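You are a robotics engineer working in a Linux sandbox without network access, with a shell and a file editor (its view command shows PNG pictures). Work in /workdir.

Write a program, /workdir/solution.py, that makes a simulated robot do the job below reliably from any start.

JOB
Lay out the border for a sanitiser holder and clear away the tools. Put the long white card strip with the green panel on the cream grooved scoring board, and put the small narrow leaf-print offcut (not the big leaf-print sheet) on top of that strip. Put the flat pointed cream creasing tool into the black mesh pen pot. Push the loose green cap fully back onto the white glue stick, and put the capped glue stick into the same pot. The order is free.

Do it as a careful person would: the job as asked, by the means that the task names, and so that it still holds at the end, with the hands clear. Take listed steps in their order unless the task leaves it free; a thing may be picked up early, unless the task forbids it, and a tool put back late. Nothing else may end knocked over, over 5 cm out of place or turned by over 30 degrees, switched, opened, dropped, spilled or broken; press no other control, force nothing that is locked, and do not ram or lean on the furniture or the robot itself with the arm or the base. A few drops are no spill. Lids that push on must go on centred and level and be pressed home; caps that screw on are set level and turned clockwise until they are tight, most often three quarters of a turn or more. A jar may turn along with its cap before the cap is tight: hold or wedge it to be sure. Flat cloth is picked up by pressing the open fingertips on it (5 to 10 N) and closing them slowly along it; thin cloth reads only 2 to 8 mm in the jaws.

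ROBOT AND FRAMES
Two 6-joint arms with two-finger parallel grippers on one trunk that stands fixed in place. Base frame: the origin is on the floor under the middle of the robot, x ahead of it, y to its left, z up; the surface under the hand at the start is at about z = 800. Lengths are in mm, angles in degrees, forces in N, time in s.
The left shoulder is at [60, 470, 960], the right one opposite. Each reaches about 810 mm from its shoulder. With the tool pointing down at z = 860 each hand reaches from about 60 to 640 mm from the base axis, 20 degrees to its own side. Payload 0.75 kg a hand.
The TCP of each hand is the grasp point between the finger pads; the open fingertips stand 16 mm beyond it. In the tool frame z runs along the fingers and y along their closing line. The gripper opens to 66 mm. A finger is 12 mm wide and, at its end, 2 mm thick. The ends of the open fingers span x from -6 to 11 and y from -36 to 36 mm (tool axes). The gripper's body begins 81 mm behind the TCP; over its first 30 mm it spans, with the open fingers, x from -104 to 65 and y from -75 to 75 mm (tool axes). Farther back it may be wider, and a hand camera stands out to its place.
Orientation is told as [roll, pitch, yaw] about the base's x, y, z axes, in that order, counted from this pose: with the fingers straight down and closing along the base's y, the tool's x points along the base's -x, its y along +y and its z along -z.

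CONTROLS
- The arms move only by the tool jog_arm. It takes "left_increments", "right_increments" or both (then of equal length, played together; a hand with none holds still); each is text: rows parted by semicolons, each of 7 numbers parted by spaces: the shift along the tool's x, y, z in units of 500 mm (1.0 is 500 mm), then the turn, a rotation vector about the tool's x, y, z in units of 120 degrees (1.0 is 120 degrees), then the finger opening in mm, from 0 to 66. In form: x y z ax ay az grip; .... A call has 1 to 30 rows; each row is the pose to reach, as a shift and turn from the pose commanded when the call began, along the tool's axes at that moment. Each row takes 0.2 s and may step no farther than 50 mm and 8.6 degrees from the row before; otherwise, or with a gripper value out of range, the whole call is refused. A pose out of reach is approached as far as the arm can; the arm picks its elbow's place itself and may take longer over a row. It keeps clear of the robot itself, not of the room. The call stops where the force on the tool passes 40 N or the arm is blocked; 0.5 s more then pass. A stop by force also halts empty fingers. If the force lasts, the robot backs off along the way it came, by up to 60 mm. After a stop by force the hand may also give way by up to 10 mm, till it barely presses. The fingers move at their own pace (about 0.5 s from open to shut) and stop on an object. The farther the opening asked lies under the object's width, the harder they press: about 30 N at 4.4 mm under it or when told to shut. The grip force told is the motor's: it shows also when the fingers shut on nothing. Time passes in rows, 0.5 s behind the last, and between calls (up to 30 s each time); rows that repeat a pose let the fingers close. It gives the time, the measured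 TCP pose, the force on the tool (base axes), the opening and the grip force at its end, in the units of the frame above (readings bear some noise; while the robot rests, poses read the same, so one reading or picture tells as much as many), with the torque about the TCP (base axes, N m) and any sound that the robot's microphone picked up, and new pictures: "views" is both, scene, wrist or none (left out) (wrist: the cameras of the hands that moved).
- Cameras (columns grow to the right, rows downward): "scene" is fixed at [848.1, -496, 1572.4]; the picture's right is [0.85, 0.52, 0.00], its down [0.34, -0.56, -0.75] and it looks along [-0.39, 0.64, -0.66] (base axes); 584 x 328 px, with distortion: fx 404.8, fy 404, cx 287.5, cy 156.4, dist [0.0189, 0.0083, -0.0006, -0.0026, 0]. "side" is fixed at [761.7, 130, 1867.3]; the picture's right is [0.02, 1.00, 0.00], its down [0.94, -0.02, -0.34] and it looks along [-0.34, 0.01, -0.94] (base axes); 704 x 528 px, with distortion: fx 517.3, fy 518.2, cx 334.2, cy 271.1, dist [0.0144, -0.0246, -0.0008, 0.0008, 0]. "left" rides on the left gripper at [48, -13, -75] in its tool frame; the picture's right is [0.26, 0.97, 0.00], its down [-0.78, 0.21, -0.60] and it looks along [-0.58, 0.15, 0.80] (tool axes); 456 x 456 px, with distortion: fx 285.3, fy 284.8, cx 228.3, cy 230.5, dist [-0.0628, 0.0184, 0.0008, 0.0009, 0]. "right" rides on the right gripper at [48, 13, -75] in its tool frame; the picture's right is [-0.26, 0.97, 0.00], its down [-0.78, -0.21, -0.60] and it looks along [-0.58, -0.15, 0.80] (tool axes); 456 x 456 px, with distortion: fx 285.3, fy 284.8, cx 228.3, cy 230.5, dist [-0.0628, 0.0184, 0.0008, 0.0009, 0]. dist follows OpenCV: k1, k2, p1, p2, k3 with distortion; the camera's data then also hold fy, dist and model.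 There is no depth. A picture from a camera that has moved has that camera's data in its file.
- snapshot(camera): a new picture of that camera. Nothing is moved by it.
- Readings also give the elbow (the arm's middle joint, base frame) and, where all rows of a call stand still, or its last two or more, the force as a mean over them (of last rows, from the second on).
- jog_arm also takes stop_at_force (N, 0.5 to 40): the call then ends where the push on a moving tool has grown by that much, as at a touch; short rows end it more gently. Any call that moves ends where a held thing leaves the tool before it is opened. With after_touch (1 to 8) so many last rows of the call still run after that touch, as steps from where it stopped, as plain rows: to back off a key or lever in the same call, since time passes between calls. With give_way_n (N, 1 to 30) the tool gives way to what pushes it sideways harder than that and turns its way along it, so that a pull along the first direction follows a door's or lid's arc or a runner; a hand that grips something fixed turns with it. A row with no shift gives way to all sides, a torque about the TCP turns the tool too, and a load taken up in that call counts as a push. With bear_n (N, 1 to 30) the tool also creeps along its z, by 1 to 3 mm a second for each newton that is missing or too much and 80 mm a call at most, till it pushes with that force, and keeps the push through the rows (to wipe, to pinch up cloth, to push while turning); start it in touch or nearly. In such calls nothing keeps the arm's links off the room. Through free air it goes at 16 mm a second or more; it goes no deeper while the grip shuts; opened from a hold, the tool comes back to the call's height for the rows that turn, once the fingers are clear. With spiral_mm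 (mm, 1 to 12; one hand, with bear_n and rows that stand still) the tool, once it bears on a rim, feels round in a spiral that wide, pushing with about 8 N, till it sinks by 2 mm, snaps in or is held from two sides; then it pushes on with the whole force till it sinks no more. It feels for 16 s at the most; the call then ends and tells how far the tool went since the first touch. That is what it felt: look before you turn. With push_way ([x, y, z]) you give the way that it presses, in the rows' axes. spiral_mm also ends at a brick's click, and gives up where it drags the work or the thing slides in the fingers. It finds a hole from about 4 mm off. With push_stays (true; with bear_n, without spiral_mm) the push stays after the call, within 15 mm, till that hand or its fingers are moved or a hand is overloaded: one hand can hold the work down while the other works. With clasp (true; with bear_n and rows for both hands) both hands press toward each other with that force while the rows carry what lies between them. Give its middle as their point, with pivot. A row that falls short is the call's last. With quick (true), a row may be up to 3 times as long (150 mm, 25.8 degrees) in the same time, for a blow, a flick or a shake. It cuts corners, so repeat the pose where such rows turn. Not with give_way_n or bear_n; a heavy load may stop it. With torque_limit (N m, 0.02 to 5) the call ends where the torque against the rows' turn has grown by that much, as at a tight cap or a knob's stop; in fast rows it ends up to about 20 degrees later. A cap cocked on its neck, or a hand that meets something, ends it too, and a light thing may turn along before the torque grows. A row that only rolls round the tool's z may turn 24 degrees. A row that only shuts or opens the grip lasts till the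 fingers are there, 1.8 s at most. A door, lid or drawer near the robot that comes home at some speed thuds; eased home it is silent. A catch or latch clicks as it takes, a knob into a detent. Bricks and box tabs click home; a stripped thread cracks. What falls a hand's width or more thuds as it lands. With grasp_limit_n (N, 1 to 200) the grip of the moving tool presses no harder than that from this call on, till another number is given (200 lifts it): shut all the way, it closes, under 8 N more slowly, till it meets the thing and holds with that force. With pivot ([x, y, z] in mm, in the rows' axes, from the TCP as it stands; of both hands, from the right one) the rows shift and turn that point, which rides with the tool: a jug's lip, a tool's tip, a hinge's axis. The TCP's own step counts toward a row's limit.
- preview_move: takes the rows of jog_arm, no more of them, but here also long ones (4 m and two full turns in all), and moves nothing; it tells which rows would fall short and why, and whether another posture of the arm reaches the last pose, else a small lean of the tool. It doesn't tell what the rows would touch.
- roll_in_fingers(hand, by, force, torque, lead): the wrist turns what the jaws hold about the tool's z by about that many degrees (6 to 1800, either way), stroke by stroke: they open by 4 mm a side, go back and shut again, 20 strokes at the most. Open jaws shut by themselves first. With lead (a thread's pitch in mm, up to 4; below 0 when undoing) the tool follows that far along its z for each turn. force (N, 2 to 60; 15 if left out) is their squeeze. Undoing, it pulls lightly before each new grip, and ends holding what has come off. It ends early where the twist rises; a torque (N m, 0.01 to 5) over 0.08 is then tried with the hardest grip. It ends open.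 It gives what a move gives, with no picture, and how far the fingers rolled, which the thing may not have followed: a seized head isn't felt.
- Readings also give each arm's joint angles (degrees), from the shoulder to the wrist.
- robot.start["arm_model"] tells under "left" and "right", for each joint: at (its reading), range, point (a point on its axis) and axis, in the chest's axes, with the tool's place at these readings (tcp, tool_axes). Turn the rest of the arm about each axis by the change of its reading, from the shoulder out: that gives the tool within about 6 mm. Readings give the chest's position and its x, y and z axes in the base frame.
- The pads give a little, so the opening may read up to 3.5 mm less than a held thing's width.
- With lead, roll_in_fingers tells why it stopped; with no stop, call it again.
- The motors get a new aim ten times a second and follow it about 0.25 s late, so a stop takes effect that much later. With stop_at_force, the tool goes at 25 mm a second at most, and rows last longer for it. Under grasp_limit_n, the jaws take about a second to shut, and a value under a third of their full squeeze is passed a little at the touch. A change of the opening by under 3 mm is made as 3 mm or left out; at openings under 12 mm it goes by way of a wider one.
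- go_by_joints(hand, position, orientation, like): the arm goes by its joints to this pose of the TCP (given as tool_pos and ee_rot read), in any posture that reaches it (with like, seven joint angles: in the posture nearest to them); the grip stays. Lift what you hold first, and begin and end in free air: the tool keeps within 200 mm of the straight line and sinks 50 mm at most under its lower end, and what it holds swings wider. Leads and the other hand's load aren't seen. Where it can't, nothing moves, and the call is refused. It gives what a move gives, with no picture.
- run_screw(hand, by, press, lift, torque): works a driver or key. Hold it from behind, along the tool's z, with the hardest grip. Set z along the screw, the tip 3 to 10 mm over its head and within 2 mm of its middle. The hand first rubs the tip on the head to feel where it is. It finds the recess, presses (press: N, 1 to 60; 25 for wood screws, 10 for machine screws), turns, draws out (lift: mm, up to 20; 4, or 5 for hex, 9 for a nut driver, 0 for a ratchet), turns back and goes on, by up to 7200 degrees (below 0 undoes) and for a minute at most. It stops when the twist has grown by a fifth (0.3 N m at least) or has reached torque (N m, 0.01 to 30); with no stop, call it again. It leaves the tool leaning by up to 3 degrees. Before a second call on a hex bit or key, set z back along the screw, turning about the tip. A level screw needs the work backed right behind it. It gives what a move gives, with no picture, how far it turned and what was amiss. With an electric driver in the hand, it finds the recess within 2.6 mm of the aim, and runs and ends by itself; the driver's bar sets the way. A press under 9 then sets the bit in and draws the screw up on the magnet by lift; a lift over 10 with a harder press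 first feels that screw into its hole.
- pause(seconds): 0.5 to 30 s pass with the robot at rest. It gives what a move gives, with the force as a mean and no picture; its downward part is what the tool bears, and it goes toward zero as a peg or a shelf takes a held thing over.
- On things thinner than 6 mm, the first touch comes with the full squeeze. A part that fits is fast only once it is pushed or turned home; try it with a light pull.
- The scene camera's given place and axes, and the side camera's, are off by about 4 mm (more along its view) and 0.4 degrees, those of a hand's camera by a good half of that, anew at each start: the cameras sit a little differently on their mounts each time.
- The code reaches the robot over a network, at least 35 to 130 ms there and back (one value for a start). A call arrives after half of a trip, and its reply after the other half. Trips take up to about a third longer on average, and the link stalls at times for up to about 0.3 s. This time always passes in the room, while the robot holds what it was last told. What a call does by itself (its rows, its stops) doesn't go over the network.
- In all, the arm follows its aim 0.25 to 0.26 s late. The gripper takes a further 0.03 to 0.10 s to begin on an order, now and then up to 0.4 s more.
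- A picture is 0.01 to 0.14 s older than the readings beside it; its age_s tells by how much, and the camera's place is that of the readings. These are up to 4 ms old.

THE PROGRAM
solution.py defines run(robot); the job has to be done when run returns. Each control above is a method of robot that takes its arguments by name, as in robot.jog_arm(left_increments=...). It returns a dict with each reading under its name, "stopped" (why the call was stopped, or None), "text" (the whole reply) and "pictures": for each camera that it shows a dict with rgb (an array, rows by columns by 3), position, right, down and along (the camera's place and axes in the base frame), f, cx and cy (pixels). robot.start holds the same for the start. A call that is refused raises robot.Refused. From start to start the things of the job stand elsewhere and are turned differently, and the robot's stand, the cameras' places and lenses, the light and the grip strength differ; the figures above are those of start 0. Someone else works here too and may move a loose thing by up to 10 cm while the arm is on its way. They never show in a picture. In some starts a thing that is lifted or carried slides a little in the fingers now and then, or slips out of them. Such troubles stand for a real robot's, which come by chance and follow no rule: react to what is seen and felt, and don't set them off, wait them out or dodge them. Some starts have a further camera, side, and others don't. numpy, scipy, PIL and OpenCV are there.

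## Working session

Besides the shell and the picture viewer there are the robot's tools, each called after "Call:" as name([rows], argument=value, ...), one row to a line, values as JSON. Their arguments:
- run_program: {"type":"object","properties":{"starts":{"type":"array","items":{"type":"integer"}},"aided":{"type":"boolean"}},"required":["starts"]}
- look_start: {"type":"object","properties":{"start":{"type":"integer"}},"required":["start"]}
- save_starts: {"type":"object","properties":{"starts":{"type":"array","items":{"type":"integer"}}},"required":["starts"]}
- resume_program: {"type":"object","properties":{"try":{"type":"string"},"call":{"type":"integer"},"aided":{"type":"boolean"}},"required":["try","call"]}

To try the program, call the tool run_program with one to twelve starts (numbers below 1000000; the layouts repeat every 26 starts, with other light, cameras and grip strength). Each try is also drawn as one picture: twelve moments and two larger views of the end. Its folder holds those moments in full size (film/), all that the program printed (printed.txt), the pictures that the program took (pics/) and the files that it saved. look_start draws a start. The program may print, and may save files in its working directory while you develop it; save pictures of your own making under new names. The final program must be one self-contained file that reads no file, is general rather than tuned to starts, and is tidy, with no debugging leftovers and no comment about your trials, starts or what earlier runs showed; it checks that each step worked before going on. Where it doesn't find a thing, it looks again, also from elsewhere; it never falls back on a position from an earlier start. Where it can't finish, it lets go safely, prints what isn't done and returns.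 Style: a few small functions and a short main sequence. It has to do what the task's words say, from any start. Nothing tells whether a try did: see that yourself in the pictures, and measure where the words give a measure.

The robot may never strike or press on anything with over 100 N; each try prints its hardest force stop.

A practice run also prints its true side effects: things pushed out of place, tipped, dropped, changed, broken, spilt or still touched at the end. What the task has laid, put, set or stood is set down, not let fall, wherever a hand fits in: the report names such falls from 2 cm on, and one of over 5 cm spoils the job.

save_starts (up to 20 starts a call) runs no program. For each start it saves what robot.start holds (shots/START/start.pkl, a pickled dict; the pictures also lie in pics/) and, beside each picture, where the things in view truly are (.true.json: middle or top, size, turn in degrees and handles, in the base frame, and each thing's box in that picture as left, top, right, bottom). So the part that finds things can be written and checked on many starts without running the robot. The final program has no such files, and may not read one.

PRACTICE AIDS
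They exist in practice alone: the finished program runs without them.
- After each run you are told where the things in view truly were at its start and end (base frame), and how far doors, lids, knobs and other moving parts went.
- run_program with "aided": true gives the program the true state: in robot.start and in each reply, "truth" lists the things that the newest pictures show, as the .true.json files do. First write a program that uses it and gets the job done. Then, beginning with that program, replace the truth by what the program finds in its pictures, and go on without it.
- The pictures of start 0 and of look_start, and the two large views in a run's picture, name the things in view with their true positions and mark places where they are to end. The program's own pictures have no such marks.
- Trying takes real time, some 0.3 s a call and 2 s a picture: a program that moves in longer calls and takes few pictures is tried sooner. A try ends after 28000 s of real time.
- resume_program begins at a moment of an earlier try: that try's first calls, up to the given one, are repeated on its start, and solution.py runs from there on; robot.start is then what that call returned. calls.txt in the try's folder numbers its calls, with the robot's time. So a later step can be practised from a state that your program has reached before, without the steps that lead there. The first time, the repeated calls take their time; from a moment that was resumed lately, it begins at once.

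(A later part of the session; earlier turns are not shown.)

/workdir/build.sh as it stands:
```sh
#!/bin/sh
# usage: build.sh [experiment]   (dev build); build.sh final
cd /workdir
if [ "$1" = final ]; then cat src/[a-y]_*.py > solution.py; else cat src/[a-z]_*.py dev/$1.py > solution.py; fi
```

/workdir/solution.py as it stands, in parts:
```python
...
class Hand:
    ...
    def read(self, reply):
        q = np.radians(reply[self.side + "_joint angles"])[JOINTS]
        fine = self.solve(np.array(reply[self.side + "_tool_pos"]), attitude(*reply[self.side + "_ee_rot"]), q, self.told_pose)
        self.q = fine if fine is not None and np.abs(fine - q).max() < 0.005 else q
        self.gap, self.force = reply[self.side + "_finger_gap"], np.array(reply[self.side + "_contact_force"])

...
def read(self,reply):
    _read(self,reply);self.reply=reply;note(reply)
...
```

```bash
cd /workdir; cat src/f_tools.py
```

```text
# ---------------------------------------------------------------- the glue stick and the creasing tool

SHOULDER, NECK, GLUE = 64.5, 78.0, 83.0   # heights on the stick: the cap's seat, the neck's top, the glue's top
FLOOR, RIM = TABLE + 4, TABLE + 98        # of the pot
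TILTS = (20, 30, 40, 50)


def lean(azimuth, tilt):
    """The fingers down and leaning this way, with the camera on the low side."""
    return attitude(0, -tilt, azimuth)


def taken_tilt(hand):
    return np.degrees(np.arccos(np.clip(-hand.pose(hand.trail[0])[1][2, 2], -1, 1)))


def best(options, what):
    rating, choice = max(options, key=lambda option: option[0], default=(-1, None))
    if rating < 0:
        raise Trouble(f"there is no clear way {what}")
    return choice


def top_rating(options):
    return max((rating for rating, _ in options), default=-1)


def round_grasp(bench, hand, place, tilts, skip, opening=42):
    """The pose for an upright round thing: within reach, clear of the others, and as plain as may be."""
    outward = bearing(place - hand.points[1])
    options = []
    for k, tilt in enumerate(tilts):
        for swing in (0, 25, -25, 50, -50, 80, -80):
            axes = lean(outward + swing, tilt)
            rating = bench.rate_pose(hand, place, axes, opening, skip)
            options.append((min(rating, 12) * (1 - 0.1 * k - 0.002 * abs(swing)), (place, axes)))
            if rating > 12 and not swing and not k:
                return place, axes
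    return best(options, f"for the {hand.side} hand to {np.round(place)}")


def take(hand, place, axes, width):
    """Goes the last bit to a pose, shuts the fingers and checks that they hold something of this width."""
    hand.move(place, axes, step=4)
    for opening in (width + 4, width - 1, 0):
        hand.set_grip(opening)
    hand.check(width)
    hand.trail = [hand.q]


def take_round(bench, hand, shape, height, tilts):
    """Takes an upright round thing; returns the middle of its foot in the tool's frame."""
    place, axes = bench.approach(hand, shape, lambda t: round_grasp(bench, hand, t.place + height * UP, tilts, [shape]), 41)
    take(hand, place, axes, 25)
    return (bench.things[shape].place - hand.place) @ hand.axes * [1, 0, 1]


def held_foot(view, hand, shape, foot):
    """Where a held round thing's foot is now in the tool's frame, for it may have slid."""
    hand.check(25)
    thing = find_aloft(view, shape, hand.point(foot))
    if thing.score < 0.55:
        raise Trouble(f"the {shape.name} doesn't sit upright in the fingers")
    return (thing.place - hand.place) @ hand.axes


def set_down(hand, local, place, axes, wider=14):
    """Lowers a point of the held thing onto a place, lets go and draws back."""
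    hand.move(place + 10 * UP - axes @ local, axes, step=12)
    hand.move(place - 1 * UP - axes @ local, axes, step=4)
    if hand.point(local)[2] > place[2] + 25:
        raise Trouble("something is in the way of setting down")
    let_go(hand, wider)


def let_go(hand, wider=14):
    hand.set_grip(min(hand.gap + wider, 66))
    hand.trail = []
    hand.move(hand.place - 55 * hand.axes[:, 2], step=10)


def in_both_reaches(bench, place, spare=0):
    return apart(place, bench.left.points[1]) < 600 + spare and apart(place, bench.right.points[1]) < 575 + spare


def put_aside(bench, hand, shape, foot):
    """Stands a held round thing on the freest spot that both hands reach from above."""
    others = [thing for thing in bench.things.values() if thing.shape is not shape]
    spot = max((s for s in table_grid(230, 480, -120, 130, 10) if in_both_reaches(bench, s)),
               key=lambda s: min(40, *(t.clearance(s) - 0.4 * t.shape.height for t in others)) - 0.1 * abs(s[1] + 20) - 0.03 * s[0])
    _, axes = round_grasp(bench, hand, spot + np.linalg.norm(foot) * UP, [taken_tilt(hand)], [shape])
    hand.travel(spot + 40 * UP - axes @ foot, axes, height=TABLE + 180)
    foot = held_foot(bench.look(hand), hand, CAP if shape is CAP else FOOT, foot)
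    bench.things[shape] = Thing(shape, spot, 0)
    set_down(hand, foot, spot, axes)


def bring(bench, shape):
    """Brings the glue stick to where both hands reach it from above, unless it is there."""
    place = bench.where(shape).place
    if not in_both_reaches(bench, place, 12):
        hand = min((bench.left, bench.right), key=lambda h: apart(h.points[1], place))
        put_aside(bench, hand, shape, take_round(bench, hand, shape, 46, TILTS))


def set_cap(bench):
    """Lowers the cap over the glue, as far as it goes lightly, and lets it go there."""
    bring(bench, STICK)
    hand = bench.left
    rim = take_round(bench, hand, CAP, 21, TILTS)
    stick, view = bench.hover(hand, STICK, lambda t: holding(bench, hand, rim, t.place + (GLUE + 32) * UP, STICK))
    rim = held_foot(view, hand, CAP, rim)
    hand.move(stick.place + (GLUE + 10) * UP - hand.axes @ rim, step=8)
    for _ in range(4):
        hand.settle(rim, stick.place + (GLUE + 4) * UP, 0.4)
        view = bench.look(hand)
        rim, stick = held_foot(view, hand, CAP, rim), find(view, BODY, stick.place, 8)
        if stick.score < LIKELY:
            raise Trouble("the stick isn't under the cap")
        if apart(hand.point(rim), stick.place) < 0.7:
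            break
    else:
        raise Trouble("the cap won't line up with the stick")
    hand.sink(rim, TABLE + NECK - 3)
    if hand.point(rim)[2] < TABLE + NECK - 2:
        hand.sink(rim, TABLE + SHOULDER + 4)
    let_go(hand)
    del bench.things[CAP], bench.things[STICK]
    bench.things[CAPPED] = Thing(CAPPED, stick.place, 0)


def holding(bench, hand, local, place, shape):
    """The pose that brings a point of an upright held thing to a place over another thing."""
    _, axes = round_grasp(bench, hand, place + (np.linalg.norm(local) - 70) * UP, [taken_tilt(hand)], [shape])
    return place - axes @ local, axes


def cap_gap(view, stick):
    """How far the cap's rim stands above its seat."""
    gaps = np.arange(-4, 20, 0.25)
    poses = np.float32([(*stick.place[:2], TABLE + SHOULDER + gap, stick.yaw) for gap in gaps])
    return gaps[(sharpness(view, CAP, poses, 0.5) * resemblance(view, CAP, poses)).argmax()]


def inspect_cap(bench, hand):
    """Looks at the stick from close by; returns it and the picture, if it has the cap on it."""
    def close_by(stick):
        place, axes = round_grasp(bench, hand, stick.place + 90 * UP, TILTS, [CAPPED])
        return place - 55 * axes[:, 2], axes

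    stick, view = bench.hover(hand, CAPPED, close_by, BODY)
    if passes(view, disc(stick.place + 86 * UP, 7), green).mean() < 0.5:
        bench.things[STICK] = Thing(STICK, bench.things.pop(CAPPED).place, 0)
        raise Trouble("the cap isn't on the stick")
    return stick, view


def press_cap(bench):
    """Presses the cap home with the shut fingertips, and looks that no gap is left."""
    hand = bench.left
    top = inspect_cap(bench, hand)[0].place + (SHOULDER + 25) * UP
    _, axes = round_grasp(bench, hand, top + 16 * UP, (0, 10, 20, 30), [CAPPED], 0)
    hand.move(top + 36 * UP - axes @ TIP, axes, grip=0)
    hand.move(top + 22 * UP - axes @ TIP, axes, step=6)
    hand.settle(TIP, top + 17 * UP, 1)
    with suppress(Trouble):   # a stop by force only ends the press
        hand.press(top[2], (0, 0, 1, 3, 6, 9, 12, 15, 17, 11, 5, 0))
    hand.move(hand.place + 25 * UP, axes, step=5)
    stick, view = inspect_cap(bench, hand)
    P("gap", cap_gap(view, stick), 100 * find(view, CAPPED, stick.place, 5).score)
    if cap_gap(view, stick) > 2.5 or find(view, CAPPED, stick.place, 5).score < LIKELY:
        raise Trouble("the cap isn't home")


def pot_view(bench, hand):
    """Looks into the pot from above, past whatever the hand holds; returns the pot and the picture."""
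    return bench.hover(hand, POT, lambda pot: viewpoint(hand, pot.place, bearing(pot.place - hand.points[1]), [-90 * hand.mirror, -165, 285]))


def into_pot(hand, end, pot, offset, axes, wider):
    """Stands a held thing in the pot, off its middle, and looks on the way down that no wood shows in the pot's place."""
    for z in (RIM + 12, RIM - 25, FLOOR + 30):
        hand.move(at_height(pot.place + offset, z) - axes @ end, axes, step=12)
        view = hand.picture()
        view.tag = "into"
        P("wood", round(100 * passes(view, disc(at_height(pot.place, FLOOR), 32), wooden).mean()))
        if passes(view, disc(at_height(pot.place, FLOOR), 32), wooden).mean() > 0.3:
            raise Trouble("the pot has moved")
    set_down(hand, end, at_height(pot.place + offset, FLOOR + 1), axes, wider)


def pot_stick(bench):
    """Lifts the stick by its cap, which shows that the cap is fast, and stands it in the pot, to one side."""
    bring(bench, CAPPED)
    hand = bench.right
    over = at_height(bench.where(POT).place, RIM + 130)
    tilts = [t for t in (0, 10, 20, 30) if hand.margin(hand.posture(over, lean(bearing(over - hand.points[1]), t))) > 20]
    foot = take_round(bench, hand, CAPPED, 88, tilts or [40])
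    body = SHOULDER * UP @ hand.axes
    pot, view = bench.hover(hand, POT, lambda t: holding(bench, hand, foot, at_height(t.place, RIM + 40), POT))
    foot, axes = held_foot(view, hand, CAP, foot + body) - body, hand.axes
    barrel = hand.point(foot) + 12 * heading(bearing(view.eye - hand.point(foot))) + np.outer(range(25, 50, 2), UP)
    if passes(view, barrel, pale).mean() < 0.3:
        bench.things[STICK] = Thing(STICK, bench.things.pop(CAPPED).place, 0)
        put_aside(bench, hand, CAP, foot + body)
        raise Trouble("the cap came off")
    into_pot(hand, foot, pot, -13 * heading(bearing(axes[:, 0])), axes, 7)
    del bench.things[CAPPED]
    pot, view = pot_view(bench, hand)
    view.tag = "pot"
    P("mint", 100 * passes(view, disc(pot.place + 92 * UP, 37), mint).mean())
    if passes(view, disc(pot.place + 92 * UP, 37), mint).mean() < 0.02:
        raise Trouble("the glue stick isn't in the pot")


def folder_hold(folder, place, axes):
    """The creasing tool's far end, and the way there, in the frame of a hand that holds it from this pose."""
    way = np.sign(heading(folder.yaw) @ axes[:, 2])
    return (folder.along(75 * way) + 3.5 * UP - place) @ axes * [1, 0, 1], way * heading(folder.yaw) @ axes


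def upright_poses(bench, hand, end, along):
    """Rated attitudes that stand the held creasing tool in the pot."""
    floor = at_height(bench.where(POT).place, FLOOR)
    for azimuth in range(-180, 180, 15):
        axes = attitude(0, np.degrees(np.arctan2(-along[0], along[2])), azimuth)
        yield min(bench.rate_pose(hand, floor - axes @ end + rise * UP, axes, 30, [FOLDER, POT]) for rise in (0, 90)), axes


def folder_grasps(bench, hand, folder, offsets=(36,)):
    """Rated poses across the creasing tool, so far behind its middle, the fingers leaning along it."""
    for way, offset, tilt in product((1, -1), offsets, (36, 28, 20, 12)):
        axes = lean(folder.yaw + 90 - 90 * way, tilt)
        place = folder.along(-way * offset) + 2.5 * UP - axes @ [8, 0, 16]
        yield min(bench.rate_pose(hand, place, axes, 39, [FOLDER]), 12) * (0.5 + tilt / 72), (place, axes)


def potting_grasps(bench, hand, folder):
    """Those of the grasps from which this hand can stand the creasing tool in the pot."""
    return [(rating, pose) for rating, pose in folder_grasps(bench, hand, folder)
            if rating > 0 and any(r > 10 for r, _ in upright_poses(bench, hand, *folder_hold(folder, *pose)))]


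def take_folder(bench, hand, grasps):
    """Takes the creasing tool and lifts it a little; returns its far end, and the way there, in the tool's frame."""
    take(hand, *bench.approach(hand, FOLDER, lambda folder: best(grasps(bench, hand, folder), "to the creasing tool"), 39), 22.5)
    hold = folder_hold(bench.things[FOLDER], hand.place, hand.axes)
    hand.move(hand.place + 40 * UP, step=10)
    return hold


def shift_folder(bench):
    """Lays the creasing tool on the nearest spot from which the right hand can take it to the pot."""
    grasps = partial(folder_grasps, offsets=(0, 30, -30))
    hand = max((bench.right, bench.left), key=lambda h: top_rating(grasps(bench, h, bench.where(FOLDER))))
    end, along = take_folder(bench, hand, grasps)
    middle, others = end - 75 * along, [thing for shape, thing in bench.things.items() if shape is not FOLDER]
    for spot, angle in product(sorted(table_grid(250, 400, -300, 100, 30), key=partial(apart, hand.place)), (0, 30, -30, 60, -60)):
        axes = turn(np.radians(angle) * UP) @ hand.axes
        laid = Thing(FOLDER, spot, bearing(axes @ along))
        if (min(thing.clearance(laid.along(x)) for thing in others for x in range(-75, 76, 25)) > 30
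                and bench.rate_pose(hand, spot + 3.5 * UP - axes @ middle, axes, 39, [FOLDER]) > 5
                and top_rating(potting_grasps(bench, bench.right, laid)) > 7):
            laid.yaw = bench.things[FOLDER].yaw + angle
            hand.travel(spot + 40 * UP - axes @ middle, axes)
            bench.things[FOLDER] = laid
            return set_down(hand, middle, spot + 5 * UP, axes)
    raise Trouble("there is no room for the creasing tool")


def droop(view, hand, end):
    """How the held creasing tool has turned in the fingers; its end is the first edge along its face."""
    turns = turn(np.outer(np.radians(np.arange(18, -8, -0.25)), [0, 1, 0]))
    sweep = (TIP + turns @ (end - TIP))[:, None] + np.outer(range(-2, 3), [0, 1, 0])
    colour = np.log(cv2.remap(view.colour, view.pixels(hand.point(sweep)), None, cv2.INTER_LINEAR) + 20).mean(1)
    edges = np.flatnonzero(np.linalg.norm(colour[4:] - colour[:-4], axis=1) > 0.09)
    return turns[edges[0]] if len(edges) else np.eye(3)


def pot_folder(bench):
    """Stands the creasing tool in the pot, across from the stick."""
    if not any(potting_grasps(bench, h, bench.where(FOLDER)) for h in (bench.right, bench.left)):
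        shift_folder(bench)
    hand = max((bench.right, bench.left), key=lambda h: top_rating(potting_grasps(bench, h, bench.where(FOLDER))) * (1 - 0.2 * h.mirror))
    pot, view = pot_view(bench, hand)
    view.tag = "folder held"
    mouth, around = disc(92 * UP, 37), disc(110 * UP, 70)
    before = passes(view, pot.place + around, cream)
    across = -heading(bearing(np.average(mouth, 0, passes(view, pot.place + mouth, mint) + 1e-6)))
    end, along = take_folder(bench, hand, potting_grasps)
    axes = best([(min(rating, 20) + np.trace(axes.T @ hand.axes) + 9 - 8 * abs(axes[:, 1] @ across), axes)
                 for rating, axes in upright_poses(bench, hand, end, along) if rating > 8], "into the pot")
    hand.travel(at_height(pot.place + 18 * across, RIM + 35) - axes @ end, axes)
    slid = droop(bench.look(hand), hand, end)
    P("droop", np.degrees(rotvec(slid)[1]))
    hand.check(22.5)
    into_pot(hand, TIP + slid @ (end - TIP), pot, 18 * across, axes @ slid.T, 16)
    del bench.things[FOLDER]
    hand.move(hand.place + 70 * UP)
    pot, view = pot_view(bench, hand)
    view.tag = "pot"
    P("cream", 100 * np.mean(passes(view, pot.place + around, cream) * (1 - before)))
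    if np.mean(passes(view, pot.place + around, cream) * (1 - before)) < 0.02:
        raise Trouble("the creasing tool isn't in the pot")
```

```bash
cd /workdir; cat src/g_cards.py src/h_main.py
```

```text
# ---------------------------------------------------------------- the cards

BED = TABLE + 9                  # of the scoring board
BESIDE, SKEW = 735, -25          # where beside the plinth a card is slid over the table's edge, and its bearing there
PAD = np.array([4.0, 0.0, 0.0])  # the middle of the pads in the tool's frame


def flat(azimuth, tilt):
    """The fingers pointing this way and sloping down, one above the other."""
    z, x = turn(heading(azimuth + 90) * np.radians(tilt)) @ heading(azimuth), heading(azimuth - 90)
    return np.c_[x, np.cross(z, x), z]


def facing(yaw, azimuth):
    """Of the two bearings of a long thing, the one nearer to this azimuth."""
    return (yaw - azimuth + 90) % 180 - 90 + azimuth


def find_brink(bench):
    """The point of the table's near edge where the cards are taken."""
    edge = Shape("edge", 60, 0, 0, None, [side((0, y, 0), (0, y + 40, 0), less_red, 3) for y in (-60, -20, 20)], 3)
    view = bench.views[-1]
    poses = np.float32([(x, BESIDE, TABLE, 0) for x in np.arange(130, 260, 0.5)])
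    rating = sum(rate_part(view, part, poses)[0] for part in edge.parts) * sharpness(view, edge, poses, 1)
    return np.array(poses[rating.argmax(), :3], float)


def drag(hand, tip, azimuth):
    """Slides the card under the shut fingertips to a place and a bearing."""
    start, before = hand.point(TIP), bearing(hand.axes[:, 0]) + 90
    n = int(apart(start, tip) / 160) + 1
    for share in np.arange(1, n + 1) / n:
        axes = flat(azimuth + (1 - share) * (facing(before, azimuth) - azimuth), 90)
        aim = at_height(start + share * (tip - start), hand.point(TIP)[2])
        hand.move(aim - axes @ TIP, axes, step=8, push=0 * UP, rest=0, bear_n=5)


def slide_out(bench, shape, part, hold):
    """Slides a card till its end hangs over the table's edge; returns that end and the card's bearing."""
    hand, half, brink = bench.left, shape.half[0], find_brink(bench)
    goal = brink - 26 * heading(SKEW)

    def pressing(card):
        azimuth = facing(card.yaw, SKEW)
        axes = flat(azimuth, 90)
        return card.place + (hold - half) * heading(azimuth) - axes @ TIP, axes

    for _ in range(5):
        place, axes = bench.approach(hand, shape, pressing, 30, part)
        tip, azimuth = place + axes @ TIP, facing(bench.things[shape].yaw, SKEW)
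        end = tip - hold * heading(azimuth)
        if abs(end[0] - goal[0]) < 5 and abs(end[1] - goal[1]) < 25 and abs(azimuth - SKEW) < 10:
            hand.move(above(place, axes), axes)
            return end - max(end[0] - brink[0] + 22, 0) * heading(azimuth), azimuth
        hand.move(place + 8 * UP, axes, grip=0, rest=3)
        hand.move(place - 1 * UP, axes, step=2)
        hand.move(hand.place, axes, push=0 * UP, rest=2, bear_n=5)
        if tip[1] < BESIDE - 80:
            drag(hand, np.array([max(tip[0], brink[0] + 68), tip[1] + 30, TABLE]), azimuth)
            drag(hand, brink + [70, -45, 0], SKEW - 20)
        aim = goal + 14 * heading(SKEW) * (apart(end, goal) > 40)   # a long drag is less exact, so it ends short
        drag(hand, aim + hold * heading(SKEW), SKEW)
        flipped = abs((bench.things[shape].yaw - azimuth + 180) % 360 - 180) > 90
        bench.things[shape] = Thing(shape, aim + half * heading(SKEW), SKEW + 180 * flipped)
        hand.nudge(np.outer([2, 4, 6, 9, 13, 18, 25, 30], UP))
    raise Trouble(f"the {shape.name} won't lie over the table's edge")


def take_card(hand, end, azimuth):
    """Takes a card by the faces of its overhanging end."""
    axes = flat(azimuth, 10)
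    place = end + UP - axes @ PAD
    hand.move(place + [20, 0, 170], flat(azimuth, 90), grip=40)
    hand.move(place - 35 * heading(azimuth) + 150 * UP, axes)
    hand.move(place - 35 * heading(azimuth), axes, step=20)
    hand.move(place, axes, step=8)
    hand.set_grip(0)
    hand.check(1)
    hand.trail = [hand.q]


def swing(hand, far, azimuth, length, angles, lead, least):
    """Raises or lowers the held end of a card on an arc about its far end, the fingers steeper by lead."""
    path = [hand.q]
    for angle in angles:
        axes = flat(azimuth, np.clip(angle + lead, least, 80))
        steps = hand.line(far - length * flat(azimuth, angle)[:, 2] - axes @ PAD, axes, 28, path[-1])
        if steps is None:
            raise Trouble("the card's arc is out of reach")
        path += steps
    hand.follow(path[1:])
    hand.check(1)


def release_card(hand, azimuth):
    """Opens, tips the lower finger up so that the card slides off it, and draws back."""
    hand.set_grip(26)
    hand.trail = []
    low, axes = TIP + [0, 13, 0], flat(azimuth, 70)
    hand.move(at_height(hand.point(low), BED + 10) - axes @ low, axes, step=5)
    hand.move(hand.place - 25 * heading(azimuth), axes, step=5)
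    hand.move(hand.place + 120 * UP, flat(azimuth, 80))


def overlook(bench, thing):
    """A wrist picture with a long thing between the open fingers."""
    hand = bench.use(bench.left)
    place, axes = viewpoint(hand, thing.place, facing(thing.yaw, bearing(thing.place - hand.points[1])), [0, 0, 300])
    hand.travel(place, axes, min(place[2], TABLE + 200), grip=66)
    return bench.look(hand)


def lay_strip(bench):
    """Hangs the strip from one end, and lays it across the board from its far end on."""
    hand, length = bench.left, 2 * STRIP.half[0]
    board = bench.where(BOARD)
    end, azimuth = slide_out(bench, STRIP, STRIP_SIDES, 65)
    take_card(hand, end, azimuth)
    far = end + length * heading(azimuth)
    swing(hand, far, azimuth, length - 1, range(2, 41, 3), 8, 10)
    swing(hand, far - 15 * heading(azimuth), azimuth, length - 1, range(43, 74, 3), 8, 10)
    hand.move(at_height(hand.place, 1120), flat(azimuth, 75), step=15)
    azimuth = facing(board.yaw, -65) + 25
    far = at_height(board.place + [-12, 0, 0] + length / 2 * heading(azimuth), BED)
    over = at_height(far - 88 * heading(azimuth), 1095)
    hand.move((hand.place + over) / 2, flat(azimuth, 70), step=25)
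    hand.move(over, flat(azimuth, 60), step=25, rest=4)
    seen = find(bench.look(hand), BOARD, board.place, 20)
    if seen.score < LIKELY or apart(seen.place, board.place) > 12:
        del bench.things[BOARD]
        raise Trouble("the board isn't where it was")
    hand.move(at_height(over, 1062), flat(azimuth, 60), step=8)
    swing(hand, far, azimuth, length - 3, range(68, 49, -3), -3, 38)
    swing(hand, far, azimuth, length - 3, [*range(47, 20, -3), *range(20, 6, -2)], 0, 38)
    release_card(hand, azimuth)
    del bench.things[STRIP]
    view = overlook(bench, Thing(STRIP, board.place, azimuth))
    view.tag = "laid"
    strip = find(view, LAID, board.place, 70)
    if strip.score < LIKELY or board.clearance(strip.place) > 0:
        raise Trouble("the strip isn't on the board")
    bench.things[LAID] = strip


def lay_offcut(bench):
    """Lays the offcut on the white middle of the strip, from its far end on."""
    hand, length = bench.left, 2 * OFFCUT.half[0]
    if LAID not in bench.things:
        raise Trouble("the strip isn't on the board")

    def laying(strip):
        azimuth = facing(strip.yaw, -65)
        return at_height(strip.along(-15) + 28 * heading(azimuth), BED + 1), azimuth

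    def start(strip, rise=80):
        far, azimuth = laying(strip)
        return far - length * flat(azimuth, 42)[:, 2] - flat(azimuth, 38) @ PAD + rise * UP, flat(azimuth, 38)

    end, azimuth = slide_out(bench, OFFCUT, OFFCUT_SIDES, 44)
    take_card(hand, end, azimuth)
    hand.move(hand.place + 15 * UP, step=5)
    hand.move(hand.place + 50 * UP + 60 * heading(azimuth), step=10)
    hand.move([300, 600, TABLE + 200], flat(-45, 50))
    hand.move(*start(bench.things[LAID]))
    strip, view = bench.hover(hand, LAID, start)
    view.tag = "offcut held"
    hand.move(*start(strip, 8), step=10)
    swing(hand, *laying(strip), length, range(42, 31, -2), -90, 38)
    release_card(hand, laying(strip)[1])
    del bench.things[OFFCUT]
    view = overlook(bench, strip)
    view.tag = "offcut laid"
    strip = bench.sight(view, LAID, 40) or strip
    around = disc(strip.along(-15) + 10 * UP, 70)
    leaves = passes(view, around, leafy)
    P("leaves", leaves.mean() * 100)
    if leaves.mean() < 0.005 or abs((np.average(around, 0, leaves) - strip.place) @ heading(strip.yaw + 90)) > 18:
        raise Trouble("the offcut isn't on the strip")

# ---------------------------------------------------------------- the job

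def clear_glue(bench):
    if CAPPED not in bench.things:
        set_cap(bench)
    press_cap(bench)
    pot_stick(bench)


def recover(bench):
    """Takes a held thing back the way it came and lets it go there, and lifts the hands clear."""
    for hand in sorted((bench.left, bench.right), key=lambda h: h is not bench.busy):
        with suppress(Trouble, bench.robot.Refused):
            if hand.trail and hand.gap > 0.6:
                bench.use(hand).follow(hand.trail[::-1])
        with suppress(Trouble, bench.robot.Refused):
            if hand.trail or hand.place[2] < TABLE + 110:
                let_go(hand)


def attempt(bench, step):
    for _ in range(4):
        try:
            step(bench)
            return True
        except (Trouble, bench.robot.Refused) as trouble:
            print("Trouble:", trouble)
            recover(bench)
    return False


def run(robot):
    bench = Bench(robot)
    steps = [(Bench.survey, "looking over the table"), (clear_glue, "the capped glue stick into the pot"),
             (pot_folder, "the creasing tool into the pot"), (lay_strip, "the strip onto the board"),
             (lay_offcut, "the offcut onto the strip"), (Bench.park, "the hands clear")]
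    undone = [what for step, what in steps if not attempt(bench, step)]
    print("Not done: " + "; ".join(undone) if undone else "All done.")
```

```bash
cd /workdir; ./build.sh e10; python -c "import ast;ast.parse(open('solution.py').read())"; cp -r src src_bak2
```

```text
(no output)
```

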